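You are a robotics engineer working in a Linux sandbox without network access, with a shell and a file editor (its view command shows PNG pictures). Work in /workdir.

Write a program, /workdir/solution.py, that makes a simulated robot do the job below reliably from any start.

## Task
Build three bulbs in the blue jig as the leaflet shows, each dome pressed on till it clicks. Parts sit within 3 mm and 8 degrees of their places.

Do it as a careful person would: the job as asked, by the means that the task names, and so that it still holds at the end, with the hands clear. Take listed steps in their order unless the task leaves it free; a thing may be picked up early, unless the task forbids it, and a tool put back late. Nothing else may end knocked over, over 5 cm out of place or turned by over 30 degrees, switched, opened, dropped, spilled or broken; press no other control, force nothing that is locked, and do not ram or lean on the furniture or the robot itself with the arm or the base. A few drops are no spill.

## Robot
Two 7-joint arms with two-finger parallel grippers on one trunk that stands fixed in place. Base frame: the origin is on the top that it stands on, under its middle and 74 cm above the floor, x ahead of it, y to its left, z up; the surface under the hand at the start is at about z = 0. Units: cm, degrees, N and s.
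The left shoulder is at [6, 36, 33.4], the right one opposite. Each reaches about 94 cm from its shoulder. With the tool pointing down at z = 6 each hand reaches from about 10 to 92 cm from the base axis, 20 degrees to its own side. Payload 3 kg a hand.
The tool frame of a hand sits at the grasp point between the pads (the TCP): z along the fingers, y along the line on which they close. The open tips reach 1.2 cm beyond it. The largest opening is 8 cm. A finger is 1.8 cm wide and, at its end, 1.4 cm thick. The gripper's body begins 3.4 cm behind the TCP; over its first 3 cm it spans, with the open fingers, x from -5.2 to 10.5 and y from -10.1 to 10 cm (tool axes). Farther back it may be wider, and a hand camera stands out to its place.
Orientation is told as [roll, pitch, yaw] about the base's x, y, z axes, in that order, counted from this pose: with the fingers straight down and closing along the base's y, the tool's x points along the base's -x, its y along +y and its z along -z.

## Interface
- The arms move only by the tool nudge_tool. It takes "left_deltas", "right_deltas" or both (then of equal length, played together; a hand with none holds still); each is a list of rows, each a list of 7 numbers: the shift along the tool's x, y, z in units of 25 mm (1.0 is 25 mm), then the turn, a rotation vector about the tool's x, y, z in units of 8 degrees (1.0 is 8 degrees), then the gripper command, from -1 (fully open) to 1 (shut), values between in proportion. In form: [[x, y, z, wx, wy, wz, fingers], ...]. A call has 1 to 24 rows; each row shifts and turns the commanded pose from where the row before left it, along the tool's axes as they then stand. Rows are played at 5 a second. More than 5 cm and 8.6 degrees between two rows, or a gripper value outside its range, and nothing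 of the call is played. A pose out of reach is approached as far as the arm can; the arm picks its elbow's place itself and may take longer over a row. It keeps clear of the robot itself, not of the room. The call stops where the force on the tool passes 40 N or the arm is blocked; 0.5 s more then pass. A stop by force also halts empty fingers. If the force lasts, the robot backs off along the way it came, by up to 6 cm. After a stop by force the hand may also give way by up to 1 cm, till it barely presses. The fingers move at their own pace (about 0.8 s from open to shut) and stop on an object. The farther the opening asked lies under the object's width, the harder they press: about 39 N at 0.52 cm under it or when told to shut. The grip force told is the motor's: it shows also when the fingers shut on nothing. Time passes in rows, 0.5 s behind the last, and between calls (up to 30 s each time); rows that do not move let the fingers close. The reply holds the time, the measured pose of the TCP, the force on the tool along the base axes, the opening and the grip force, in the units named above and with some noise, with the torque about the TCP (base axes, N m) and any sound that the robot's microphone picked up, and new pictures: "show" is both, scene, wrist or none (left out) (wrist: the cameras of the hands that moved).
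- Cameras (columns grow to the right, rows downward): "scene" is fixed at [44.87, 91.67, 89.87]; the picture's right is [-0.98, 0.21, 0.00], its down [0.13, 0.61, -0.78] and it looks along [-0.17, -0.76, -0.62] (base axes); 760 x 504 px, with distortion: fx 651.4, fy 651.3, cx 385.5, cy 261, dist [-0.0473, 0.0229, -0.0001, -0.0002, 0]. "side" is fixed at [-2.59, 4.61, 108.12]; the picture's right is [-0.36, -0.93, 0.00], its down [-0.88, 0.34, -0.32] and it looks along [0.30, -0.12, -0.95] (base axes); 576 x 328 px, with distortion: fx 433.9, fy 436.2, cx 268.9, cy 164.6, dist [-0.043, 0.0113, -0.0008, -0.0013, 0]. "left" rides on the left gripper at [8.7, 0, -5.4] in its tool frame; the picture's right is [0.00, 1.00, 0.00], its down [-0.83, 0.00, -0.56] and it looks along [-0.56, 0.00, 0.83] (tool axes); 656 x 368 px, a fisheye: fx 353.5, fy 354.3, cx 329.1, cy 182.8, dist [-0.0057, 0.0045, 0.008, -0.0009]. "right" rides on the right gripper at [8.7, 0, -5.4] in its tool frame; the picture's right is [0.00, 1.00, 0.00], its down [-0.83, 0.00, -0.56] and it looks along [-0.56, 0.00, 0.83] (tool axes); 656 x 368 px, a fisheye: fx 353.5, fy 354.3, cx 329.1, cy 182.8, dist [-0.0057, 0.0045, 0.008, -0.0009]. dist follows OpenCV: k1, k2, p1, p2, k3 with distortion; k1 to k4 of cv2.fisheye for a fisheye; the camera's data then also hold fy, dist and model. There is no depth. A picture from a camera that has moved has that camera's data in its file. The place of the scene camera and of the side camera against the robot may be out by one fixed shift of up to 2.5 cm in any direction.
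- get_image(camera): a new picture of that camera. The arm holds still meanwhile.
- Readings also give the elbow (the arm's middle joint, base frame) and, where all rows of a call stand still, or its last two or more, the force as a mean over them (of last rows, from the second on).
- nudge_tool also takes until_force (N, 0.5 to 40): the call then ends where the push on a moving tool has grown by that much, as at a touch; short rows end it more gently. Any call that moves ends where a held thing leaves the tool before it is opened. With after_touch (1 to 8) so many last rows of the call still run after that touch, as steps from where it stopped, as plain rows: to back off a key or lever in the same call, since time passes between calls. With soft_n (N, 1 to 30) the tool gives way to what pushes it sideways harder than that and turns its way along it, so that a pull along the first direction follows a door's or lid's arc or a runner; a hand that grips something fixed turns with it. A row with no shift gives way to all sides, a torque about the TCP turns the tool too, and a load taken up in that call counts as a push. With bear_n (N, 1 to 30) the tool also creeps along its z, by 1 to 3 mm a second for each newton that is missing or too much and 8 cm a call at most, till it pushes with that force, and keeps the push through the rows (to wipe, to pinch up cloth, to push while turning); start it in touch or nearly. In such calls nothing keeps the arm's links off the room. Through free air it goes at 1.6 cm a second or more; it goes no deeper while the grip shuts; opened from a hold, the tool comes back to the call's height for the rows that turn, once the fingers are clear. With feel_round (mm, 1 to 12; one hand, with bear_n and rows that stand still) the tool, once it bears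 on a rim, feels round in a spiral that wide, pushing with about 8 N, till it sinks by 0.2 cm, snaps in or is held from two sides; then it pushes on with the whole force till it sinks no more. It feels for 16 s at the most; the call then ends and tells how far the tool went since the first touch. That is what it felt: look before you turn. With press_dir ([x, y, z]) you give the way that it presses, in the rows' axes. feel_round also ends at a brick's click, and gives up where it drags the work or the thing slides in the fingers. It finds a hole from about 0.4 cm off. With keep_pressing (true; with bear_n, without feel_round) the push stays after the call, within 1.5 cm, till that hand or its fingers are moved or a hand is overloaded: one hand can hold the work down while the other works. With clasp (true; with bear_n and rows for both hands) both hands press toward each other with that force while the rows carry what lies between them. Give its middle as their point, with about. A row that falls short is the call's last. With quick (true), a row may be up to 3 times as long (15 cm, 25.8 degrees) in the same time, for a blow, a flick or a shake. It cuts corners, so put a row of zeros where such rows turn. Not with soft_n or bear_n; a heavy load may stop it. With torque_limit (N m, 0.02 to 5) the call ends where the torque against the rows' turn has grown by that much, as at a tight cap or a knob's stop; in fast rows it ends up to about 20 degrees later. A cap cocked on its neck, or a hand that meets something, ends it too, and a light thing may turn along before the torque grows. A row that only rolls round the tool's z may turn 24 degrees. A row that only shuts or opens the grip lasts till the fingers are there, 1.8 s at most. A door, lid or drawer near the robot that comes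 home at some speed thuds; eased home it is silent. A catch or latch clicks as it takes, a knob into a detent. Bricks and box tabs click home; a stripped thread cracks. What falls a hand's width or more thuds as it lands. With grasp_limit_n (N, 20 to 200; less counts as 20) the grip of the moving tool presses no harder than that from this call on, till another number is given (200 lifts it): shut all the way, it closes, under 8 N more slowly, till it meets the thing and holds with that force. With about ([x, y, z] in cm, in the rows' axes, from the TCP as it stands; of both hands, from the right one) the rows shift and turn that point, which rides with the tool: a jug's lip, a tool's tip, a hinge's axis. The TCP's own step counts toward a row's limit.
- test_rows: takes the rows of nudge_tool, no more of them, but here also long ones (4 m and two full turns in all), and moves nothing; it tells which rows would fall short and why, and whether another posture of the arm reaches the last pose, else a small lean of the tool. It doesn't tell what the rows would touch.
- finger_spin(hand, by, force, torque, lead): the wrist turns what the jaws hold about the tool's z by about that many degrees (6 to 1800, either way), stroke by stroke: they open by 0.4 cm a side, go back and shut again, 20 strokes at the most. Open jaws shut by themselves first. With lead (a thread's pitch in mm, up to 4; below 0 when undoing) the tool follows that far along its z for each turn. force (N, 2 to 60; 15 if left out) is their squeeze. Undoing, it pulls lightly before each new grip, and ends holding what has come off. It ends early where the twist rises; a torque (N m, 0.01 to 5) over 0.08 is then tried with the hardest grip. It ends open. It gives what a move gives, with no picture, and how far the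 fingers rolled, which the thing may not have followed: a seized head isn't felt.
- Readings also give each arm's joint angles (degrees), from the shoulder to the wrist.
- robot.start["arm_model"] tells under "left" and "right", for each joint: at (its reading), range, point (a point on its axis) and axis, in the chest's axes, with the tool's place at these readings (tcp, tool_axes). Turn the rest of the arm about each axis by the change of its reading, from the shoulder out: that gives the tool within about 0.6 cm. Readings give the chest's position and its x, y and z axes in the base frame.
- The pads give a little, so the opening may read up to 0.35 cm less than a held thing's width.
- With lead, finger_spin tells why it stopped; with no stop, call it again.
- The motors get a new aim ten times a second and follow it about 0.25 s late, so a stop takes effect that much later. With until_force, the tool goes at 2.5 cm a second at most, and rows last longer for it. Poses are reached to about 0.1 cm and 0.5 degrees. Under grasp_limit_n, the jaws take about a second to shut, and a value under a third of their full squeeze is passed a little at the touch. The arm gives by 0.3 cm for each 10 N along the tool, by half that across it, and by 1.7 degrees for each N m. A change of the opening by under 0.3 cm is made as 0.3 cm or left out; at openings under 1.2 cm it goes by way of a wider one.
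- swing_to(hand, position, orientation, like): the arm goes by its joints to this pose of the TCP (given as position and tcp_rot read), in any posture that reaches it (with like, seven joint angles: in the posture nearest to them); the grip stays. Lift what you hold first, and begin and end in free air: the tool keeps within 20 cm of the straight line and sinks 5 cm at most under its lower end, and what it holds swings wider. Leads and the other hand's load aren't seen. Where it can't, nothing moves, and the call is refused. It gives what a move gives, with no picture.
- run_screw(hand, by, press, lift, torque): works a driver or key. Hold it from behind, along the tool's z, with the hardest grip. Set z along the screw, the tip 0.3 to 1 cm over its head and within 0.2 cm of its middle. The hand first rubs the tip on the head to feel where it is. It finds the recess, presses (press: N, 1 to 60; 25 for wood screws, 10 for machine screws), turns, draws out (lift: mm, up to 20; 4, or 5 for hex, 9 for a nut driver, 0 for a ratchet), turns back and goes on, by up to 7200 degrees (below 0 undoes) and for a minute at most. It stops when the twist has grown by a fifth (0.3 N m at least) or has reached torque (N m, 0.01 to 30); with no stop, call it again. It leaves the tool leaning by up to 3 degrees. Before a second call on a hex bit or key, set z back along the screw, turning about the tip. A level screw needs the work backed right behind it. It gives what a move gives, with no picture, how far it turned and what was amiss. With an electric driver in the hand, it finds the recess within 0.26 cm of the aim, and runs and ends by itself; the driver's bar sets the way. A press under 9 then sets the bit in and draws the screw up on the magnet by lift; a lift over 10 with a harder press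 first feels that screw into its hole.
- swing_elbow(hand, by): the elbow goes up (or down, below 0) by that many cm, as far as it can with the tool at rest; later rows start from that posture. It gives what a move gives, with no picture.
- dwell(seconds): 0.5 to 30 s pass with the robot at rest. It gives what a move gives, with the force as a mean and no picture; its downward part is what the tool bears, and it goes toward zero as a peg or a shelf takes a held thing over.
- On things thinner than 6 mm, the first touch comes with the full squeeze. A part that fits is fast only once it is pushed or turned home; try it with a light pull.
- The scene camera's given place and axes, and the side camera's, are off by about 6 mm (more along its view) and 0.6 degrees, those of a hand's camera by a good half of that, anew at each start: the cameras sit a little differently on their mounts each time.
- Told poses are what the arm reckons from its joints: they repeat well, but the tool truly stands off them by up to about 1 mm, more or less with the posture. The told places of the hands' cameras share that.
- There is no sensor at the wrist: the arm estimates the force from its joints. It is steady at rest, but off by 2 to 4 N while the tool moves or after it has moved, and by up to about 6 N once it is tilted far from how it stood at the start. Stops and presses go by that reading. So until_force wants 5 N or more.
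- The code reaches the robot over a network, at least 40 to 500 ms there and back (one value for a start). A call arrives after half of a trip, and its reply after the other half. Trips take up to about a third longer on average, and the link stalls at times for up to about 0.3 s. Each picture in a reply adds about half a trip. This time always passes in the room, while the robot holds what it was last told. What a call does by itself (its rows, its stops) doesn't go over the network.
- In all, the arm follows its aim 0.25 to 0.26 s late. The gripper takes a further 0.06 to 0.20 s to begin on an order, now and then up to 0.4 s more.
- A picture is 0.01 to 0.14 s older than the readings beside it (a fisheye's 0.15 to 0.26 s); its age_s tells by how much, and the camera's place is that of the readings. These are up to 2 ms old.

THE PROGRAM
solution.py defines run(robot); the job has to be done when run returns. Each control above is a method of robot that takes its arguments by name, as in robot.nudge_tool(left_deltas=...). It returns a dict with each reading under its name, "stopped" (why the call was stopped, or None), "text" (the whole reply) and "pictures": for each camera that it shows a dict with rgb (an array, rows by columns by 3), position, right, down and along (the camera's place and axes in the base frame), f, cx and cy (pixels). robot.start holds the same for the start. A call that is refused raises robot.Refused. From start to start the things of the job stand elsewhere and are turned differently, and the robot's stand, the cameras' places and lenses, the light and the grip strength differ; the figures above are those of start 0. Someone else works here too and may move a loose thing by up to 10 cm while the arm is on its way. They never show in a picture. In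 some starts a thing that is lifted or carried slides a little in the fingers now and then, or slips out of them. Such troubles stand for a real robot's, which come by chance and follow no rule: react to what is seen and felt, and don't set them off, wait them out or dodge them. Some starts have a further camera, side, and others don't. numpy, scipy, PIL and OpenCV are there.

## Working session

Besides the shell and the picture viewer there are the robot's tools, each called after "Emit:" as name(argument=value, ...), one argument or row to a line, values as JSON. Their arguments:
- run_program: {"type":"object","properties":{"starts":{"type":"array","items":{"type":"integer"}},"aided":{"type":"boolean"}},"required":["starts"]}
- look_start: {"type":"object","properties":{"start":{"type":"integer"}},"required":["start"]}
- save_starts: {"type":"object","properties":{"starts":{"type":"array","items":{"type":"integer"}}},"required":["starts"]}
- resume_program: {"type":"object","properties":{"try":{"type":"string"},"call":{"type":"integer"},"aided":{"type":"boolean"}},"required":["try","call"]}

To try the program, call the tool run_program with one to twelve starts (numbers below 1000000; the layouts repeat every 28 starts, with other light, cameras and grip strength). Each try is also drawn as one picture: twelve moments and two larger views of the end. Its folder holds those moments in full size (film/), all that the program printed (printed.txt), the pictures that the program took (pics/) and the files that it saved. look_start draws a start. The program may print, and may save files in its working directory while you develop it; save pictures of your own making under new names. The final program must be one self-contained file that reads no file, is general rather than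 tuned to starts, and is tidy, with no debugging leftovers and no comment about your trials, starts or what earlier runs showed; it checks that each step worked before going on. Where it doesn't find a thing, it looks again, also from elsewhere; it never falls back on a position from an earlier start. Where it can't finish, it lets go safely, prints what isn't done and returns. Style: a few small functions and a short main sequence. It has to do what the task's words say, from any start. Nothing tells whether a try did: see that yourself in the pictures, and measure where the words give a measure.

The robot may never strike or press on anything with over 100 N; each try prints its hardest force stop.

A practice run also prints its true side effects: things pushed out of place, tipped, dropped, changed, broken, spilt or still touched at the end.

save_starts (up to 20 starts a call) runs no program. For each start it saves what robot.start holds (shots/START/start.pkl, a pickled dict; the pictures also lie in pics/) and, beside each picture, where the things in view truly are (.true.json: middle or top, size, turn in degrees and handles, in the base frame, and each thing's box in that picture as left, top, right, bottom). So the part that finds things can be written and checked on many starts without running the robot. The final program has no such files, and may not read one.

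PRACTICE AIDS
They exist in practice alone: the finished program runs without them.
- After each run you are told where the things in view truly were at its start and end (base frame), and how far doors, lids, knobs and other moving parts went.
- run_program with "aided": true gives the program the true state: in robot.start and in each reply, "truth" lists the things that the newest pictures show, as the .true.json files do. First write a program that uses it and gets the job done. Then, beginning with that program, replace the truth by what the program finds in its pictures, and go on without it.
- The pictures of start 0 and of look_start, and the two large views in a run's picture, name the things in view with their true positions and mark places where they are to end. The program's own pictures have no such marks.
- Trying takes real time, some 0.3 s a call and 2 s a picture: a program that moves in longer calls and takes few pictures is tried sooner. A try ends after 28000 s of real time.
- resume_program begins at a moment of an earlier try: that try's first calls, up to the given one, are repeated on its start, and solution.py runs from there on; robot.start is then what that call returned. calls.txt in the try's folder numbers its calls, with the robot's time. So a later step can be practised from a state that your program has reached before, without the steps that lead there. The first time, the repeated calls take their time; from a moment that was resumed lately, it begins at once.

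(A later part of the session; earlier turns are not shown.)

```bash
cd /workdir && cat src/75_look.py src/78_close.py dev/log.py dev/brief.py; cat mk.sh
```

```text
# ---------------------------------------------------------------- looking round

def go(arm, bench, q, T):
    arm.other.park(bench.solids())
    arm.travel(q, bench.solids(), T)


def from_above(swivel, tilt, R):
    return abs(swivel) / 120 + tilt / 12


def look_at(arms, bench, point, distance, dislike=from_above):
    """A picture of the point by the arm that can take it best, or None."""
    point = np.array(point, float)
    options = [(*arm.viewpoint(point, distance, bench.solids(), dislike), arm) for arm in arms]
    for _, q, T, arm in sorted(options, key=lambda option: option[0] + option[3].parked):
        if q is not None:
            try:
                go(arm, bench, q, T)
            except Stuck:
                continue
            view = arm.look()
            arm.hide_robot(view)
            return view
    return None


def find_jig(arms, bench):
    """Looks along the bench for a blue oblong, and makes sure of it from right above."""
    views = []
    for y, distance in ((-20, 55), (10, 50), (-45, 50), (-20, 42), (40, 50), (-70, 50)):
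        views += filter(None, [look_at(arms, bench, [30, y, 0], distance)])
        jig, score = guess_jig(views)
        view = score > 0.3 and look_at(arms, bench, jig[:3, 3], 42)
        if view:
            views.append(view)
            jig, match = fit_jig(view, guess_jig([view])[0], [1, 1, 0.5, 0.5, 0.5, 3], (10, 6, 4, 3, 2))
            if match > 0.7:
                return bench.set_jig(jig)
    raise Stuck('the jig was not found')


def calibrate(arm, bench):
    """Learns from pictures of the jig how the hand's camera sits, and where the jig is. Gives the match."""
    views = []
    for wanted, distance in ((-90, 20), (0, 27), (90, 20)):
        def dislike(swivel, tilt, R):
            return abs(swivel - wanted) / 30 + np.degrees(np.arccos(-R[2, 2])) / 15

        tries = (look_at([arm], bench, apply(bench.jig, 2 * Z), distance + more, dislike) for more in (0, 8, 20))
        views += islice(filter(None, tries), 1)
    views = [view for view in views if view.shows(view.project(apply(bench.jig, grid([-9, 9], [0], [2])))).any()]
    if not views:
        return 0
    mount, jig, match = fit_mount(views, bench.jig)
    if match > 0.6:
        arm.mount = mount
        bench.set_jig(jig)
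    return match


def survey(arms, bench):
    """Finds the jig, the things round it and the parts."""
    find_jig(arms, bench)
    for arm in sorted(arms, key=lambda arm: -abs(bench.jig[1, 3] - arm.base[1])):
        calibrate(arm, bench)
    points = [(x, bench.jig[1, 3] + y, 0) for x, y in ((18, -36), (40, -36), (40, 0), (18, 0), (18, 40), (40, 40))]
    views = list(filter(None, (look_at(arms, bench, point, 42) for point in points)))
    bench.find_fixtures(views)
    for view in views:
        bench.notice(view)
    search(arms, bench, KINDS, bench.jig[:3, 3], 36)


def search(arms, bench, kinds, near, distance, dislike=from_above):
    """Looks at what has not been seen, the nearest first, till no part of these kinds is missing."""
    robot = [*MAST[:1], *(drum(pose(arm.base), 9, (0, 9)) for arm in arms)]
    wanted = bench.within(CELLS) & (clearance(balls_of(CELLS.reshape(-1, 3), 0)[:, None], robot + bench.fixed)
                                    > 0).reshape(CELLS.shape[:2])
    remote = np.linalg.norm(CELLS - near, axis=-1)
    for _ in range(14):
        wanted &= ~bench.seen
        need = cv2.GaussianBlur(wanted.astype(np.float32), (0, 0), 7) * wanted
        if need.max() < 0.1 or all(bench.missing(kind) <= 0 for kind in kinds):
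            return
        point = CELLS.reshape(-1, 3)[((need > 0.1) * (need + 0.3) / (remote + 15)).argmax()]
        wanted &= np.linalg.norm(CELLS - point, axis=-1) > 7
        view = look_at(arms, bench, point, distance, dislike)
        if view:
            bench.notice(view)


def search_anew(arms, bench, kind, near):
    """Goes over the whole bench for a part that is missing, and then once more from the side."""
    for distance, slant in ((36, 0), (30, 24)):
        if bench.missing(kind) > 0:
            bench.seen[:] = False
            search(arms, bench, [kind], near, distance, lambda swivel, tilt, R: abs(swivel) / 120 + abs(tilt - slant) / 12)


def inspect(arms, bench, part):
    """Takes a close look at a loose part, and forgets it if it isn't there."""
    def dislike(swivel, tilt, R):
        return abs(swivel) / 120 + (abs(tilt - 24) / 10 if part.kind is DRIVER else tilt / 12 + 3 * (tilt > 20))

    for distance in (16, 21, 26, 33, 42)[part.kind is not BODY or not part.upright:]:
        view = look_at(arms, bench, part.middle, distance, dislike)
        if view is None:
            continue
        part.distance = np.inf
        bench.notice(view)
        if part not in bench.parts:
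            return
        part.inspected = np.isfinite(part.distance)
        if part.inspected and part.kind is BODY and part.upright:
            angle = pocket_turn(view, part.T)
            part.T, part.inspected = part.T @ pose(rotation=turn(Z, angle or 0)), angle is not None
        if part.inspected:
            return
    bench.parts.remove(part)
# ---------------------------------------------------------------- measuring at close range

def hide_nearer(view, bench, point, but=()):
    for part in sum(bench.bulbs, bench.parts):
        if part not in but and np.linalg.norm(part.middle - view.eye) < np.linalg.norm(point - view.eye):
            view.hide(part.hull)


def refit(view, bench, part):
    """Looks for the part where it was last seen. Whether it is there, as far as the picture can tell."""
    hide_nearer(view, bench, part.middle, [part])
    if view.shows(view.project(part.hull)).mean() < 0.6:
        return True
    if part.kind is DRIVER:
        new = fit_driver(view, part.T, (-4, 0, 4))
    else:
        new = fit_white_part(view, part.kind, part.T)
    if new is None or new.match < (0.8 if part.kind is DRIVER else 0.55):
        return False
    part.T = new.T
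    return True


def fit_held_white_part(view, tool, held, width):
    def shape(eye):
        edges = held.kind.edges(eye)
        x, y, _ = apply(held.T, edges[:, 0]).T
        return edges[(x > 0) | (np.abs(y) < width / 2 + 0.1)]

    to_camera = inv(view.T) @ tool
    spread = [0.3, 0.1, 0.3, 1, 0.01 if held.kind is DOME else 5, 0.01]
    x, match, _ = fit_edges([(view, view.grey, shape)], lambda x: [to_camera @ twist(x) @ held.T], spread, (14, 9, 5, 3, 2))
    return twist(x) @ held.T, match


def fit_held_driver(view, tool, held):
    """The picture can't tell how far off the driver is, so it is taken to have slid along the fingers only."""
    pinch = pose([0, 0, 0.9])
    fits = []
    for angle in range(-24, 25, 3):
        match, T, pixel = match_driver(view, [tool @ pinch @ pose(rotation=turn(Y, angle)) @ inv(pinch) @ held.T], 0.8, 22)
        fits.append((match - 0.01 * (angle != 0) - 0.001 * abs(angle), T, pixel))
    match, T, pixel = max(fits, key=lambda fit: fit[0])
    if T is None:
        return held.T, 0
    T, eye, sight = inv(tool) @ T, apply(inv(tool), view.eye), view.rays(pixel) @ tool[:3, :3]
    middle = apply(T, DRIVER.middle)
    return shifted(T, eye + sight * (middle[0] - eye[0]) / sight[0] - middle), match


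def measure_held(arm, view):
    """Finds how the part really sits between the fingers."""
    if not arm.holds:
        raise Stuck(f'the {arm.held.kind.name} has slipped out of the fingers')
    if arm.held.kind is DRIVER:
        T, match = fit_held_driver(view, arm.tool, arm.held)
    else:
        T, match = fit_held_white_part(view, arm.tool, arm.held, arm.width)
    arm.held.match = match
    if match > (0.75 if arm.held.kind is DRIVER else 0.45):
        arm.held.T = T


def measure_seat(view, bench, socket):
    """How far the socket, or the rim of the body in it, is from where it was thought to be."""
    bulb = bench.bulbs[socket]
    hide_nearer(view, bench, bench.seat(BODY, socket)[:3, 3], bulb)
    if bulb:
        old, point = bulb[0].T, BODY.height * Z
        new, match, _ = fit_pose(view, body_edges, old, [0.3, 0.3, 0.3, 0.5, 0.5, 0.01], (9, 5, 3, 2), pivot=BODY.height)
    else:
        old, point = bench.jig, [(socket - 1) * PITCH, 0, 3.1]
        new, match = fit_jig(view, old, [0.3, 0.3, 0.15, 0.3, 0.3, 1], (9, 5, 3, 2))
    return (apply(new, point) - apply(old, point)) * (match > 0.4)


# ======== dev logging
import pickle, time, traceback, builtins
np.set_printoptions(precision=2, suppress=True, linewidth=220)
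LIMIT = 1800
_LOG = open('log.txt', 'w'); _ST = {'clock': 0, 'truth': None, 'n': 0, 'calls': 0, 'tag': []}; _T0 = time.time()
def log(*a): builtins.print('%4d %6.1f' % (_ST['calls'], _ST['clock']), '  ' * len(_ST['tag']), *a, file=_LOG, flush=True)
def fmt(a):
    if isinstance(a, Part): return '<%s %s yaw%.0f tilt%.1f m%.2f d%.0f>' % (a.kind.name, a.T[:3, 3], yaw_of(a.T[:3, 0]), tilt_of(a.T), a.match, a.distance)
    if isinstance(a, Kind): return a.name
    if isinstance(a, Arm): return a.name
    if isinstance(a, Plan): return '<plan %s %s cost%.1f sock%s goal%s g%s>' % (a.arm.name, fmt(a.part), a.cost, a.socket, a.goal[:3, 3], rotvec(a.grasp.tool[:3, :3] @ DOWN).round())
    if isinstance(a, np.ndarray) and a.shape == (4, 4): return 'T%s%s' % (a[:3, 3], rotvec(a[:3, :3] if a[2, 2] > 0 else a[:3, :3] @ DOWN).round(1))
    if isinstance(a, (View, Bench)) or callable(a): return ''
    if isinstance(a, (list, tuple)): return '' if a and isinstance(a[0], (Arm, View)) else '[' + ' '.join(fmt(x) for x in a) + ']'
    if isinstance(a, float): return '%.2f' % a
    return str(a)
def _wrap(name, enter):
    f = globals().get(name)
    if f is None: return
    def g(*a, **k):
        if enter: log(name, *[fmt(x) for x in a])
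        _ST['tag'].append(name); t = time.process_time()
        try: r = f(*a, **k)
        except Stuck as e: log('STUCK', e); raise
        finally: _ST['tag'].pop()
        if r is not None or not enter: log('=' if enter else name + ' =', fmt(r), '(%.1fs)' % (time.process_time() - t) if time.process_time() - t > 3 else '')
        return r
    globals()[name] = g
for _n in 'find_jig calibrate search inspect pick set_down insert recover put_aside'.split(): _wrap(_n, True)
for _n in 'fit_mount pocket_turn press'.split(): _wrap(_n, False)
_call = Arm.call
_TR = open('trace.txt', 'w'); _CALLS = open('calls.pkl', 'wb')
def _c(self, control, **a):
    q0 = self.joints
    if _ST['clock'] > LIMIT: raise SystemExit
    try: r = _call(self, control, **a)
    except Stuck as e:
        log('REFUSED', control, self.name, 'from', fmt(self.tool), q0, 'to', np.array(a.get('position')), np.array(a.get('like')), 'other', self.other.joints, 'w', self.width); raise
    _ST['calls'] += 1; _ST['clock'] = r.get('clock', _ST['clock'])
    pickle.dump((control, a, {k: v for k, v in r.items() if k not in ('pictures', 'text')}), _CALLS); _CALLS.flush()
    rows = a.get(self.name + '_deltas')
    what = ('n%d g%.2f ' % (len(rows), 4 - 4 * rows[0][6]) + ' '.join('%s=%s' % (k[:5], v) for k, v in a.items() if 'deltas' not in k)) if rows else ('off%.0f' % np.abs(self.joints - a['like']).max() if 'like' in a else '')
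    builtins.print('%4d %6.1f' % (_ST['calls'], _ST['clock']), '/'.join(_ST['tag'][-1:]), self.name[0], control[:5], what, fmt(self.tool), 'w%.2f' % self.width, 'F', self.told(self.name + '_ft_force').round(0), self.joints.round() if 'like' in a else '', str(r.get('stopped') or '')[:18], r.get('heard') or '', file=_TR, flush=True)
    if r.get('stopped') or r.get('heard'): log('!', str(r.get('stopped'))[11:17], str(r.get('stopped'))[30:70].replace('the force on the tool changed', 'F'), r.get('heard') or '', self.tool[:3, 3], 'w', self.width, 'foot %.2f' % (self.tool @ self.held.T)[2, 3] if self.held else '')
    if control == 'get_image':
        _ST['n'] += 1; tr = r.get('truth'); tr = tr['things'] if isinstance(tr, dict) else tr
        pickle.dump(dict(pic=r['pictures'][self.name], p=self.tool[:3, 3], R=self.tool[:3, :3], arm=self.name, w=self.width, truth=tr, q=self.joints, qo=self.other.joints,
                         mount=self.mount, tag='/'.join(_ST['tag']), held=self.held and (self.held.kind.name, self.held.T)), open('v%03d.pkl' % _ST['n'], 'wb'))
        _ST['truth'] = tr
        log('pic', _ST['n'], self.name[0], fmt(self.tool))
    return r
Arm.call = _c
_run = run
def run(robot):
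    try: _run(robot)
    except Exception: log(traceback.format_exc()); raise
    finally: log('real', time.time() - _T0, 'cpu', time.process_time())
_route = Arm.route
def _r2(self, goal, solids):
    try: return _route(self, goal, solids)
    except Stuck: log('NO ROUTE', self.name, self.joints, goal, self.chain.tool(np.array([self.joints, goal]))[:, :3, 3].ravel()); raise
Arm.route = _r2

def _true(kind, near):
    ts = [t for t in _ST['truth'] or [] if t['name'].endswith(kind.name)]
    t = min(ts, key=lambda t: np.linalg.norm(np.array(t['centre']) - near), default=None)
    return t
def _err(part, T):
    c = apply(T, part.kind.height / 2 * Z); t = _true(part.kind, c)
    if t is None: return np.full(3, np.nan), ''
    return c - t['centre'], 'tilt %.1f/%s yaw %.0f/%s' % (tilt_of(T), t.get('tilt'), yaw_of(T[:3, 0]), t.get('yaw'))
_refit = refit
def refit(view, bench, part):
    old = part.T; r = _refit(view, bench, part); e, n = _err(part, part.T)
    log('REFIT', part.kind.name, r, 'moved', part.T[:3, 3] - old[:3, 3], 'err', e, n); return r
_mh = measure_held
def measure_held(arm, view):
    old = arm.held.T; _mh(arm, view); e, n = _err(arm.held, arm.tool @ arm.held.T); e0, _ = _err(arm.held, arm.tool @ old); _ST['he'] = e; _ST['R'] = arm.tool[:3, :3]
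    log('HELD', arm.held.kind.name, 'm%.2f w%.2f' % (arm.held.match, arm.width), 'prior err', e0 @ _ST['R'], 'err', e @ _ST['R'], n)
_ms = measure_seat
def measure_seat(view, bench, socket):
    r = _ms(view, bench, socket); est = bench.seat(BODY, socket)[:3, 3] + r + 3.4 * Z
    t = _true(BODY, est) if bench.bulbs[socket] else None
    tc = np.array(t['centre']) if t else np.array([round(bench.jig[0, 3] - .2) + .2, round(bench.jig[1, 3]) - (socket - 1) * PITCH, 4.6])
    log('SEAT shift', r, 'err', (est - tc) @ _ST['R'], 'REL', (est - tc - _ST['he']) @ _ST['R']); return r
_fa = fit_all
def fit_all(arms, bench, kind):
    if kind is BODY:
        pickle.dump(dict(jig=bench.jig,tray=bench.tray,fixed=bench.fixed,screens=bench.screens,seen=bench.seen,parts=[(p.kind.name,p.T,p.match,p.distance) for p in bench.parts],mounts=[a.mount for a in arms]),open('bench.pkl','wb'))
    log('=====', kind.name, [len(bench.loose(k)) for k in KINDS]); _fa(arms, bench, kind)
"""One line per pick: what happened. usage: brief.py RUNPREFIX [start...]"""
import glob, sys, re
import numpy as np
for run in sorted(glob.glob(f'/workdir/runs/{sys.argv[1]}_*')):
    if len(sys.argv) > 2 and run.split('start')[1] not in sys.argv[2:]: continue
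    print('==', run[14:]); cur = ''
    for l in open(run + '/log.txt'):
        m = re.match(r'\s*(\d+)\s+([\d.]+)\s+(.*)', l)
        if not m: print(l.rstrip()[:150]); continue
        n, t, s = m.groups(); s = re.sub(r'\s+', ' ', s).replace('[ ', '[').replace(' ]', ']')
        vec = lambda key: ' '.join('%.0f' % (100 * float(x)) for x in re.search(key + r' \[([^\]]*)\]', s).group(1).split())
        if s.startswith('pick'):
            print(cur) if cur else 0
            g = re.search(r'<plan (\w+) <(\w+) \[([^\]]*)\].*cost([\d.]+) sock(\w+)', s); p = np.array(g[3].split(), float)
            cur = f'{n} {g[1][0]} {g[2]} ({p[0]:.0f},{p[1]:.0f}) s{g[5][0]} c{g[4]}'
        elif s.startswith('SEAT'): cur += ' REL[' + vec('REL') + ']' + ('?' if not np.array(vec('shift').split(), float).any() else '')
        elif s.startswith('HELD'): cur += ' ' + s.split()[2]
        elif s.startswith('!'): cur += ' !' + (s.split('foot ')[1] if 'foot' in s else 'z' + s.split(']')[0].split()[-1]) + ''.join(' ' + w.upper() for w in ('snap', 'thud', 'left the', 'blocked', 'passed') if w in s)
        elif s.startswith('press'): cur += ' p' + s.split()[2]
        elif s.startswith('pocket_turn'): cur += ' t' + s.split()[2].split('.')[0]
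        elif s.startswith('REFUSED'): cur += 'R' if cur.endswith('R') else ' R'
        elif s.startswith('STUCK'): cur += '' if cur.endswith(s[6:50] + '>') else ' <' + s[6:50] + '>'
        elif s.startswith('REFIT'): cur += ' REFIT-NO' * ('False' in s)
        elif s.startswith('real'): cur += f'\nend {t}s ' + re.sub(r'\.\d+', '', s)
        elif s.split()[0] in ('search', 'put_aside', 'recover', 'NO', 'NOTE'): cur += ' ' + (s[5:] if s.startswith('NOTE') else s.split()[0])
    print(cur)
#!/bin/bash
cd /workdir; cat src/*.py "$@" > solution.py; python3 -c "import ast;ast.parse(open('solution.py').read())"
```

```bash
cd /workdir && ./mk.sh dev/log.py && python3 -c "
import importlib.util,os
os.chdir('/tmp')
s=importlib.util.spec_from_file_location('s','/workdir/solution.py');m=importlib.util.module_from_spec(s);s.loader.exec_module(m);print('ok')" && df -h /workdir | tail -1 && du -sh runs
```

```text
ok
/dev/vda        252G  3.1G   79G   4% /
1.5G	runs
```

Emit:
run_program(
  starts=[84,93,94,106,109,95,97,100],
  aided=true,
)

```text
start 84: the program ran to its end; ended at 1802 s after 1039 calls; force stops 27, the hardest at 47 N; side effects: none; picture: runs/021_start84/film.png
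truly, at the start (base frame, cm): bulb body middle [48.7, 8.7, 3.4], turned -147.0 degrees; bulb driver middle [7.5, 7.7, 1.5], turned -10.0 degrees; diode plate middle [20.6, -26.7, 0.7], turned -174.0 degrees; bulb body middle [22.2, 26.7, 4.0], turned 54.0 degrees; bulb driver middle [29.5, 19.6, 2.1], turned 80.0 degrees; diode plate middle [19.7, -49.1, 0.7], turned -68.0 degrees; bulb body middle [19.4, -9.3, 3.4], turned -141.0 degrees; bulb driver middle [25.8, 13.8, 2.1], turned 21.0 degrees; diode plate middle [15.1, -62.6, 0.7], turned 139.0 degrees; opal dome middle [33.4, -32.1, 2.1], turned -107.0 degrees; opal dome middle [42.2, -12.7, 2.1], turned -163.0 degrees; opal dome middle [34.9, -53.4, 2.1], turned -72.0 degrees; leaflet middle [59.6, -18.6, 13.3], turned -92.0 degrees
truly, at the end (base frame, cm): bulb body middle [29.2, -21.8, 4.6], turned 91.0 degrees; diode plate middle [29.1, -13.0, 7.8], turned -142.0 degrees; bulb body middle [29.2, -13.0, 4.6], turned 91.0 degrees; diode plate middle [29.2, -4.1, 7.8], turned -96.0 degrees; bulb body middle [29.2, -4.2, 4.6], turned -89.0 degrees; bulb driver middle [29.2, -4.2, 5.5], turned -89.0 degrees; diode plate middle [29.2, -21.8, 7.8], turned -131.0 degrees; opal dome middle [13.8, -12.8, 2.1], turned -75.0 degrees; opal dome middle [29.2, -13.0, 9.4], turned 166.0 degrees; opal dome middle [34.9, -53.4, 2.1], turned -72.0 degrees

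start 93: the program ran to its end; ended at 910 s after 620 calls; force stops 9, the hardest at 50 N; side effects: none; picture: runs/021_start93/film.png
truly, at the start (base frame, cm): bulb body middle [44.8, 7.6, 3.4], turned -104.0 degrees; bulb driver middle [35.0, 30.8, 1.5], turned 151.0 degrees; diode plate middle [41.4, -22.7, 0.7], turned -106.0 degrees; bulb body middle [40.0, -7.8, 3.4], turned -98.0 degrees; bulb driver middle [32.1, 25.5, 2.1], turned -4.0 degrees; diode plate middle [26.3, -35.4, 0.7], turned -1.0 degrees; bulb body middle [15.3, 4.9, 3.4], turned 31.0 degrees; bulb driver middle [25.8, 35.0, 1.5], turned 11.0 degrees; diode plate middle [36.0, -63.6, 0.7], turned -83.0 degrees; opal dome middle [14.2, -9.3, 2.1], turned -154.0 degrees; opal dome middle [9.6, -20.4, 2.1], turned 157.0 degrees; opal dome middle [41.6, -40.6, 2.1], turned 143.0 degrees; leaflet middle [60.9, -7.6, 13.3], turned -90.0 degrees
truly, at the end (base frame, cm): bulb body middle [29.2, -21.8, 4.6], turned -91.0 degrees; bulb driver middle [29.2, -13.0, 5.5], turned -93.0 degrees; diode plate middle [29.2, -13.0, 7.8], turned -109.0 degrees; bulb body middle [29.2, -13.0, 4.6], turned -93.0 degrees; bulb driver middle [29.2, -4.2, 5.5], turned -90.0 degrees; diode plate middle [29.2, -4.2, 7.8], turned 118.0 degrees; bulb body middle [29.2, -4.2, 4.6], turned 90.0 degrees; bulb driver middle [29.2, -21.8, 5.5], turned -91.0 degrees; diode plate middle [29.2, -21.8, 7.8], turned 5.0 degrees; opal dome middle [29.2, -13.0, 9.4], turned -153.0 degrees; opal dome middle [29.2, -4.2, 9.4], turned -141.0 degrees; opal dome middle [29.2, -21.8, 9.4], turned -129.0 degrees

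start 94: the program ran to its end; ended at 1516 s after 923 calls; force stops 16, the hardest at 48 N; side effects: none; picture: runs/021_start94/film.png
truly, at the start (base frame, cm): bulb body middle [17.5, -10.2, 3.4], turned 3.0 degrees; bulb driver middle [43.6, 5.7, 1.5], turned 56.0 degrees; diode plate middle [22.8, -19.0, 0.7], turned -47.0 degrees; bulb body middle [27.0, 21.1, 4.0], turned -87.0 degrees; bulb driver middle [32.7, 21.7, 2.1], turned -117.0 degrees; diode plate middle [12.4, -18.3, 0.7], turned 171.0 degrees; bulb body middle [49.6, 16.2, 3.4], turned 165.0 degrees; bulb driver middle [17.9, -4.0, 1.5], turned 155.0 degrees; diode plate middle [16.4, -43.7, 0.7], turned 109.0 degrees; opal dome middle [3.7, -20.5, 2.1], turned 165.0 degrees; opal dome middle [39.5, -26.5, 2.1], turned -164.0 degrees; opal dome middle [45.1, -42.0, 2.1], turned 44.0 degrees; leaflet middle [58.9, -13.2, 13.3], turned -90.0 degrees; scrap tray middle [32.2, 46.0, 1.5], turned -90.0 degrees
truly, at the end (base frame, cm): bulb body middle [29.2, -13.0, 4.6], turned 91.0 degrees; bulb driver middle [29.2, -13.0, 5.5], turned -88.0 degrees; diode plate middle [29.3, -13.0, 7.8], turned -75.0 degrees; bulb body middle [29.2, -4.2, 4.6], turned -90.0 degrees; bulb driver middle [29.2, -21.8, 5.5], turned -90.0 degrees; diode plate middle [29.3, -4.2, 7.8], turned -158.0 degrees; bulb body middle [29.2, -21.8, 4.6], turned 90.0 degrees; diode plate middle [29.2, -21.8, 7.8], turned 168.0 degrees; opal dome middle [29.2, -4.2, 9.4], turned -138.0 degrees; opal dome middle [29.2, -13.0, 9.4], turned -160.0 degrees; opal dome middle [29.2, -21.8, 9.4], turned 77.0 degrees

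start 106: the program ran to its end; ended at 788 s after 478 calls; force stops 0; side effects: none; picture: runs/021_start106/film.png
truly, at the start (base frame, cm): bulb body middle [43.7, 21.2, 3.4], turned -109.0 degrees; bulb driver middle [26.0, 20.7, 2.1], turned 126.0 degrees; diode plate middle [40.0, -18.5, 0.7], turned -35.0 degrees; bulb body middle [23.2, -15.1, 3.4], turned 78.0 degrees; bulb driver middle [22.7, 1.0, 1.5], turned 155.0 degrees; diode plate middle [28.7, -31.9, 0.7], turned -180.0 degrees; bulb body middle [23.6, 13.6, 4.0], turned -172.0 degrees; bulb driver middle [29.5, 13.2, 2.1], turned -40.0 degrees; diode plate middle [19.0, -63.2, 0.7], turned 133.0 degrees; opal dome middle [43.5, -35.8, 2.1], turned -89.0 degrees; opal dome middle [3.9, -51.1, 2.1], turned 3.0 degrees; opal dome middle [35.9, -49.4, 2.1], turned -145.0 degrees; leaflet middle [61.0, -13.5, 13.3], turned -87.0 degrees
truly, at the end (base frame, cm): bulb body middle [29.2, -21.8, 4.6], turned -89.0 degrees; bulb driver middle [29.2, -13.0, 5.5], turned -90.0 degrees; diode plate middle [29.2, -12.9, 7.8], turned 54.0 degrees; bulb body middle [29.2, -13.0, 4.6], turned 89.0 degrees; bulb driver middle [29.2, -21.8, 5.5], turned -89.0 degrees; diode plate middle [29.2, -21.8, 7.8], turned -179.0 degrees; bulb body middle [29.2, -4.2, 4.6], turned 91.0 degrees; bulb driver middle [29.2, -4.2, 5.5], turned -89.0 degrees; diode plate middle [29.2, -4.3, 7.8], turned -77.0 degrees; opal dome middle [29.2, -4.2, 9.4], turned -57.0 degrees; opal dome middle [29.2, -21.8, 9.4], turned -146.0 degrees; opal dome middle [29.2, -13.0, 9.4], turned -116.0 degrees

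start 109: the program ran to its end; ended at 783 s after 511 calls; force stops 1, the hardest at 50 N; side effects: none; picture: runs/021_start109/film.png
truly, at the start (base frame, cm): bulb body middle [42.6, 6.4, 3.4], turned -44.0 degrees; bulb driver middle [44.6, 14.9, 1.5], turned 13.0 degrees; diode plate middle [44.5, -40.6, 0.7], turned 63.0 degrees; bulb body middle [27.7, 21.8, 4.0], turned -75.0 degrees; bulb driver middle [13.8, -8.3, 1.5], turned -159.0 degrees; diode plate middle [37.9, -57.1, 0.7], turned -150.0 degrees; bulb body middle [28.1, 7.9, 4.0], turned -3.0 degrees; bulb driver middle [19.9, -3.2, 1.5], turned -171.0 degrees; diode plate middle [27.7, -36.8, 0.7], turned 146.0 degrees; opal dome middle [16.1, -21.5, 2.1], turned -81.0 degrees; opal dome middle [40.8, -15.3, 2.1], turned 160.0 degrees; leaflet middle [59.9, -12.9, 13.3], turned -95.0 degrees; scrap tray middle [32.2, 46.0, 1.5], turned -90.0 degrees
truly, at the end (base frame, cm): bulb body middle [29.2, -13.0, 4.6], turned -93.0 degrees; diode plate middle [29.2, -13.0, 7.8], turned 148.0 degrees; bulb body middle [29.2, -21.8, 4.6], turned -89.0 degrees; diode plate middle [29.3, -21.9, 7.8], turned -119.0 degrees; bulb body middle [29.2, -4.2, 4.6], turned -91.0 degrees; diode plate middle [29.3, -4.2, 7.8], turned -125.0 degrees; opal dome middle [29.2, -4.2, 9.4], turned -52.0 degrees; opal dome middle [29.2, -21.8, 9.4], turned -31.0 degrees; opal dome middle [29.2, -13.0, 9.4], turned 97.0 degrees

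start 95: the program ran to its end; ended at 758 s after 458 calls; force stops 0; side effects: none; picture: runs/021_start95/film.png
truly, at the start (base frame, cm): bulb body middle [42.4, -28.9, 3.4], turned 176.0 degrees; bulb driver middle [38.3, -10.4, 0.5], turned 118.0 degrees; diode plate middle [8.6, -55.8, 0.7], turned 151.0 degrees; bulb body middle [28.4, -19.6, 4.0], turned -176.0 degrees; bulb driver middle [15.7, -44.1, 1.5], turned 50.0 degrees; diode plate middle [17.2, -52.2, 0.7], turned 16.0 degrees; bulb body middle [35.4, -58.2, 3.4], turned 27.0 degrees; bulb driver middle [16.9, -6.5, 1.5], turned 153.0 degrees; diode plate middle [37.7, -94.6, 0.7], turned -118.0 degrees; opal dome middle [42.2, -41.7, 2.1], turned -140.0 degrees; opal dome middle [18.2, -63.7, 2.1], turned -7.0 degrees; opal dome middle [7.9, -86.1, 2.1], turned 38.0 degrees; scrap tray middle [32.2, 6.0, 1.5], turned -90.0 degrees
truly, at the end (base frame, cm): bulb body middle [29.2, -44.2, 4.6], turned 90.0 degrees; diode plate middle [29.2, -53.0, 7.8], turned -116.0 degrees; bulb body middle [29.2, -53.0, 4.6], turned 91.0 degrees; bulb driver middle [29.2, -61.8, 5.5], turned -90.0 degrees; diode plate middle [29.2, -61.8, 7.8], turned 105.0 degrees; bulb body middle [29.2, -61.8, 4.6], turned 90.0 degrees; diode plate middle [29.2, -44.2, 7.8], turned -88.0 degrees; opal dome middle [29.2, -44.2, 9.4], turned -169.0 degrees; opal dome middle [29.2, -61.8, 9.4], turned -37.0 degrees; opal dome middle [29.2, -53.0, 9.4], turned 41.0 degrees

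start 97: the program ran to its end; ended at 1020 s after 619 calls; force stops 3, the hardest at 41 N; side effects: none; picture: runs/021_start97/film.png
truly, at the start (base frame, cm): bulb body middle [16.7, -25.8, 3.4], turned 142.0 degrees; bulb driver middle [45.1, -12.5, 1.5], turned 96.0 degrees; diode plate middle [42.1, -39.6, 0.7], turned 73.0 degrees; bulb body middle [23.0, -4.7, 4.0], turned -153.0 degrees; bulb driver middle [39.9, -8.9, 1.5], turned 46.0 degrees; diode plate middle [26.1, -72.4, 0.7], turned -161.0 degrees; bulb body middle [40.1, -16.9, 2.0], turned 61.0 degrees; bulb driver middle [42.4, -13.1, 1.5], turned 83.0 degrees; diode plate middle [36.7, -77.0, 0.7], turned -18.0 degrees; opal dome middle [39.6, -27.9, 2.1], turned -106.0 degrees; opal dome middle [19.9, -42.7, 2.1], turned 40.0 degrees; opal dome middle [34.8, -60.2, 2.1], turned 147.0 degrees; leaflet middle [59.3, -31.5, 13.3], turned -93.0 degrees
truly, at the end (base frame, cm): bulb body middle [29.2, -29.2, 4.6], turned 93.0 degrees; bulb driver middle [29.2, -46.8, 5.5], turned -90.0 degrees; diode plate middle [29.1, -29.2, 7.8], turned 137.0 degrees; bulb body middle [29.2, -38.0, 4.6], turned 89.0 degrees; bulb driver middle [29.2, -38.0, 5.5], turned -91.0 degrees; diode plate middle [29.2, -37.9, 7.8], turned -102.0 degrees; bulb body middle [29.2, -46.8, 4.6], turned 90.0 degrees; bulb driver middle [29.2, -29.2, 5.5], turned -87.0 degrees; diode plate middle [29.2, -46.9, 7.8], turned 42.0 degrees; opal dome middle [29.2, -29.2, 9.7], turned 167.0 degrees; opal dome middle [29.2, -38.0, 9.4], turned 10.0 degrees; opal dome middle [29.2, -46.8, 9.4], turned 147.0 degrees

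start 100: the program ran to its end; ended at 401 s after 236 calls; force stops 0; side effects: none; picture: runs/021_start100/film.png
truly, at the start (base frame, cm): bulb body middle [41.3, -26.1, 3.4], turned 100.0 degrees; bulb driver middle [53.1, -10.6, 1.5], turned -151.0 degrees; diode plate middle [24.5, -61.8, 0.7], turned 41.0 degrees; bulb body middle [3.7, -17.2, 3.4], turned -53.0 degrees; bulb driver middle [32.6, -16.2, 2.1], turned 172.0 degrees; diode plate middle [42.0, -44.6, 0.7], turned -86.0 degrees; bulb body middle [33.7, -36.8, 3.4], turned -28.0 degrees; bulb driver middle [17.4, -31.5, 1.5], turned -160.0 degrees; diode plate middle [23.1, -78.2, 0.7], turned 129.0 degrees; opal dome middle [42.8, -67.7, 2.1], turned 92.0 degrees; opal dome middle [20.7, -88.8, 2.1], turned 65.0 degrees; opal dome middle [9.7, -54.3, 2.1], turned -133.0 degrees; leaflet middle [59.3, -41.7, 13.3], turned -85.0 degrees; scrap tray middle [32.2, 16.0, 1.5], turned -90.0 degrees
truly, at the end (base frame, cm): bulb body middle [39.6, -17.1, 2.0], turned 156.0 degrees; bulb driver middle [53.1, -10.6, 1.5], turned -151.0 degrees; diode plate middle [36.0, -79.0, 0.7], turned 11.0 degrees; bulb body middle [29.2, -43.0, 4.6], turned -90.0 degrees; bulb driver middle [12.0, -12.9, 1.5], turned 150.0 degrees; diode plate middle [42.0, -44.6, 0.7], turned -86.0 degrees; bulb body middle [29.2, -34.2, 4.6], turned -90.0 degrees; bulb driver middle [46.0, 1.1, 1.5], turned 180.0 degrees; diode plate middle [23.1, -78.2, 0.7], turned 129.0 degrees; opal dome middle [42.8, -67.7, 2.1], turned 92.0 degrees; opal dome middle [20.7, -88.8, 2.1], turned 65.0 degrees; opal dome middle [9.7, -54.3, 2.1], turned -133.0 degrees
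Not finished: no body can be brought into the jig [1, 1, 0]
```

```bash
cd /workdir; python3 dev/brief.py 021 84 93 94 100 | cut -c1-260
```

```text
== 021_start100
 search
69 l driver (17,-31) sN c9.8 m0.85 !0.05 t-28
95 l body (34,-37) s0 c6.8 m0.81 REL[-3 -3 10] !1.19 t1 t-53
124 r body (4,-17) s2 c9.1 NO recover put_aside RRR m0.94 !-0.13 search t0
156 r body (36,-79) s1 c5.5 RR m0.79 REL[3 1 -5] !1.06 R t1
184 l driver (33,-16) sN c4.0 m0.91 !0.02
210 r plate (24,-62) sN c4.5 m0.89 !-0.16
end 400.7s real 437 cpu 42
== 021_start84
 search t38
70 l body (20,-9) s0 c0.7 m0.92 REL[6 -1 -3] !1.14 t1 t54
95 r body (22,27) s1 c3.9 m0.90 REL[-5 2 -5] !1.14 t1
122 l body (56,16) sN c3.1 m0.47 !0.92
145 l body (42,15) sN c6.3 m0.47 !0.04 t82
168 l body (46,13) s2 c0.9 m0.88 REL[4 -0 -11] !1.13 t-1
192 r driver (26,14) s0 c3.0 m0.91 REL[-9 -1 5] !z8.16 p-0.04
221 r driver (30,20) s1 c6.0 RRRR recover put_aside m0.93 !-0.06 search
246 l driver (46,13) s1 c1.4 m0.90 REL[4 2 -6] !z8.17 p-0.03
275 r driver (8,8) sN c7.0 m0.58 !-0.00
298 l driver (12,13) s2 c5.2 NO <there is no clear way> recover search
307 l driver (12,13) s2 c5.4 NO <there is no clear way> recover search
316 r driver (12,13) s2 c6.8 RR m0.92 REL[8 -6 -7] !z8.17 p-0.03
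345 l plate (21,-27) s1 c4.5 m0.83 REL[-9 6 12] !7.12 !z9.93 p0.01
376 r plate (20,-49) s0 c9.0 RRRR m0.89 REL[6 -6 -8] !6.95 !z9.91 p-0.02
407 r plate (15,-63) s2 c7.8 m1.00 REL[-2 5 -2] !6.95 !z9.73 p0.03
434 l dome (42,-13) s1 c1.5 m0.74 REL[29 4 -6] !7.52 !z13.11 !z13.1 !z13.09 PASSED p0.44 m0.71 REL[21 4 0] !7.61 !z13.09 !z13.09 !z13.1 PASSED p0.45 m0.71 REL[15 8 -4] !7.59 !z13.08 !z13.08 !z13.11 PASSED p0.46 <the dome doesn't sit right> recover put_aside m0
515 l dome (14,-13) s1 c0.7 m0.60 REL[28 -1 -5] !7.54 !z13.09 !z13.1 !z13.11 PASSED p0.46 m0.73 REL[18 6 -1] !7.55 !z13.1 !z13.11 !z13.09 PASSED p0.44 m0.67 REL[15 -1 -9] !7.57 !z13.12 !z13.09 !z13.09 PASSED p0.44 <the dome doesn't sit right> recover put_aside
593 l dome (14,-13) s1 c0.7 m0.71 REL[29 -2 -7] !7.53 !z13.11 !z13.11 !z13.09 PASSED p0.44 m0.69 REL[21 -0 0] !7.57 !z13.08 !z13.11 !z13.1 PASSED p0.45 m0.70 REL[16 9 3] !7.61 !z13.07 !z13.11 !z13.11 PASSED p0.46 <the dome doesn't sit right> recover put_aside 
671 l dome (14,-13) s1 c0.7 m0.64 REL[25 7 -2] !7.55 !z13.09 !z13.09 !z12.92 PASSED p0.27 m0.61 REL[23 -2 -2] !7.33 !z12.71 SNAP p0.06
715 l dome (34,-32) s0 c2.0 m0.62 REL[28 -6 -11] !7.54 !z13.11 !z13.1 !z13.1 PASSED p0.45 m0.69 REL[18 3 -5] !7.51 !z13.1 !z13.09 !z13.13 PASSED p0.48 m0.67 REL[16 1 2] !7.55 !z13.08 !z13.1 PASSED !z13.11 PASSED p0.46 <the dome doesn't sit right> recover put_a
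795 l dome (14,-13) s0 c0.8 m0.71 REL[33 2 -3] !7.61 !z13.11 !z13.1 !z13.1 PASSED p0.45 m0.60 REL[13 1 1] !7.59 !z13.11 !z13.11 !z13.09 PASSED p0.44 m0.64 REL[13 -2 4] !7.57 !z13.09 !z13.11 !z13.08 PASSED p0.43 <the dome doesn't sit right> recover put_aside m0
874 l dome (14,-13) s0 c0.8 m0.71 REL[31 1 -6] !7.56 !z13.1 !z13.1 !z13.1 PASSED p0.45 m0.64 REL[22 0 -6] !7.59 !z13.09 PASSED !z13.1 !z13.08 PASSED p0.43 m0.64 REL[15 8 -8] !7.60 !z13.13 PASSED !z13.09 PASSED !z13.09 PASSED p0.44 <the dome doesn't sit right> 
953 l dome (14,-13) s0 c0.8 m0.67 REL[31 4 -5] !7.62 !z13.1 !z13.09 !z13.06 PASSED p0.41 m0.60 REL[12 5 -4] !7.56 !z13.11 !z13.1 !z13.09 PASSED p0.44 m0.64 REL[14 2 -5] !7.55 !z13.09 !z13.24 PASSED !z13.07 PASSED p0.42 <the dome doesn't sit right> recover put_
end 1801.3s real 1877 cpu 63
== 021_start93
 search t83
70 l body (40,-8) s1 c0.7 m0.85 REL[0 0 -0] !1.14 t-3 t32
92 r body (15,5) s0 c1.5 m0.86 REL[-2 3 2] !1.13 t-1 t76
118 l body (45,8) s2 c1.6 m0.84 REL[-2 -1 -1] !1.15 t1
144 r driver (32,25) s0 c3.3 m0.91 REL[-8 -4 2] !z8.15 p-0.05
173 r driver (35,31) s1 c5.0 m0.88 REL[-19 5 9] !z8.18 p-0.02
199 r driver (26,35) sN c6.4 m0.98 !-0.16
219 l driver (46,31) s2 c1.7 m0.88 REL[-13 -6 5] !z8.18 p-0.02
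249 l plate (42,-23) s1 c1.0 m0.94 REL[0 -2 -9] !7.00 !z9.7 p-0.00
274 r plate (26,-36) s0 c7.3 RR m0.96 REL[-2 6 -7] !6.87 !z9.67 p-0.03
306 r plate (36,-64) s2 c5.7 RR m0.96 REL[12 1 -4] !6.91 !z9.7 p-0.00
334 l dome (14,-9) s0 c1.7 m0.59 REL[11 3 -4] !7.57 !z13.13 PASSED !z13.11 PASSED !z13.11 PASSED p0.46 m0.63 REL[17 7 3] !7.64 !z13.1 !z13.07 !z13.07 PASSED p0.42 m0.65 REL[18 6 -4] !7.61 !z13.12 !z13.09 !z13.07 PASSED p0.42 <the dome doesn't sit right> recove
415 l dome (42,-3) s1 c0.7 m0.48 REL[16 -2 -9] !7.38 !z12.72 SNAP p0.07
440 l dome (10,-20) s0 c3.1 m0.56 REL[19 3 -7] !7.54 !z13.22 !z13.21 !z13.16 PASSED p0.29 m0.30 REL[-11 12 -0] !7.56 !z13.27 !z13.17 !z13.15 p0.28 m0.43 REL[1 -1 -5] !7.58 !z13.26 !z13.24 !z13.16 PASSED p0.29 <the dome doesn't sit right> recover put_aside m0.4
521 l dome (14,-13) s0 c0.9 m0.51 REL[17 -5 -8] !7.39 !z12.71 SNAP p0.06
547 r dome (42,-41) s2 c7.6 RR m0.71 REL[25 1 2] !7.55 !z13.07 !z13.05 !z13.06 PASSED p0.41 m0.76 REL[26 0 -8] !7.52 !z13.05 !z13.05 !z13.06 PASSED p0.41 m0.62 REL[23 -2 -4] !7.28 !z12.73 SNAP p0.08
end 910.0s real 1098 cpu 41
== 021_start94
 search t3
70 l body (18,-10) s1 c0.7 m0.75 REL[4 1 -5] !1.11 t0 t-87
92 r body (27,21) s0 c1.8 m0.88 REL[4 -1 -7] !1.11 t1 t-15
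118 l body (50,16) s2 c1.6 m0.85 REL[7 -4 -13] !1.16 t-1
145 l driver (18,-4) s0 c2.2 m0.88 REL[-13 5 12] !z8.16 p-0.04
171 l driver (44,6) s1 c1.7 m0.89 REL[5 -8 -7] !z8.17 p-0.03
197 l driver (33,22) s2 c6.8 RR m0.87 REL[-7 0 9] !z8.19 p-0.01
227 l plate (23,-19) s1 c4.2 m0.78 REL[-5 -5 9] !7.02 !z9.92 p-0.00
255 l plate (12,-18) s0 c2.4 m0.98 REL[2 4 -2] !6.94 !z9.72 p0.02
282 r plate (16,-44) sN c11.9 RRRR <the right arm finds no way> recover search
292 r plate (16,-44) sN c13.6 m1.00 !0.14
312 r plate (46,-55) s2 c5.7 RR m0.87 REL[8 -1 -10] !6.90 !z9.72 p0.02
339 l dome (39,-26) s1 c1.9 m0.69 REL[24 -2 2] !7.57 !z13.09 !z13.08 !z13.08 PASSED p0.43 m0.73 REL[11 -1 -4] !7.57 !z13.09 !z13.1 !z13.1 PASSED p0.45 m0.67 REL[13 2 -2] !7.53 !z13.11 !z13.09 !z13.11 PASSED p0.46 <the dome doesn't sit right> recover put_aside 
420 l dome (14,-13) s1 c0.7 m0.69 REL[21 -0 -2] !7.62 !z13.11 !z13.08 !z13.08 PASSED p0.43 m0.65 REL[12 2 -3] !7.55 !z13.12 !z13.09 !z13.08 p0.43 m0.65 REL[13 -2 -3] !7.58 !z13.1 !z13.08 !z13.07 PASSED p0.42 <the dome doesn't sit right> recover put_aside m0.76
498 l dome (14,-13) s1 c0.7 m0.71 REL[26 2 -5] !7.59 m0.67 REL[23 -0 -13] !7.45 !z13.1 !z13.07 !z13.09 PASSED p0.44 m0.62 REL[17 -2 -7] !7.56 !z13.09 !z13.1 !z13.08 PASSED p0.43 m0.71 REL[22 -1 1] !7.60 !z13.08 !z13.08 !z13.04 PASSED p0.39 <the dome doesn't si
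582 l dome (14,-13) s1 c0.7 m0.45 REL[-3 10 9] !7.57 !z12.69 SNAP p0.04
607 l dome (4,-20) s0 c5.1 m0.55 REL[16 -8 -0] !7.56 !z13.25 !z13.23 !z13.21 PASSED p0.34 m0.53 REL[27 2 8] !7.72 m0.49 REL[34 3 8] !7.72 m0.40 REL[33 -3 12] !7.86 m0.33 REL[32 -2 11] !7.77 m0.44 REL[30 -0 12] !7.82 m0.33 REL[33 0 5] !7.75 m0.40 REL[31 2 2] !7
699 l dome (14,-13) s0 c0.8 m0.65 REL[27 -6 1] !7.56 !z13.09 !z13.09 !z13.13 PASSED p0.48 m0.65 REL[16 -8 1] !7.49 !z13.11 !z13.1 !z13.12 PASSED p0.47 m0.59 REL[17 1 -7] !7.58 !z13.11 !z13.1 !z13.06 PASSED p0.41 <the dome doesn't sit right> recover put_aside m
779 l dome (14,-13) s0 c0.8 m0.60 REL[26 -3 -10] !7.51 !z13.11 !z13.09 PASSED !z13.09 PASSED p0.44 m0.63 REL[16 8 -1] !7.55 !z13.07 !z13.08 !z13.11 PASSED p0.46 m0.61 REL[17 0 -6] !7.58 !z13.11 !z13.11 !z13.09 PASSED p0.44 <the dome doesn't sit right> recover 
859 l dome (14,-13) s0 c0.8 m0.65 REL[29 -5 -6] !7.44 !z12.72 SNAP p0.07
885 r dome (45,-42) s2 c6.7 RR m0.43 REL[-3 3 6] !7.56 !z12.71 SNAP p0.06
end 1516.3s real 1738 cpu 50
```

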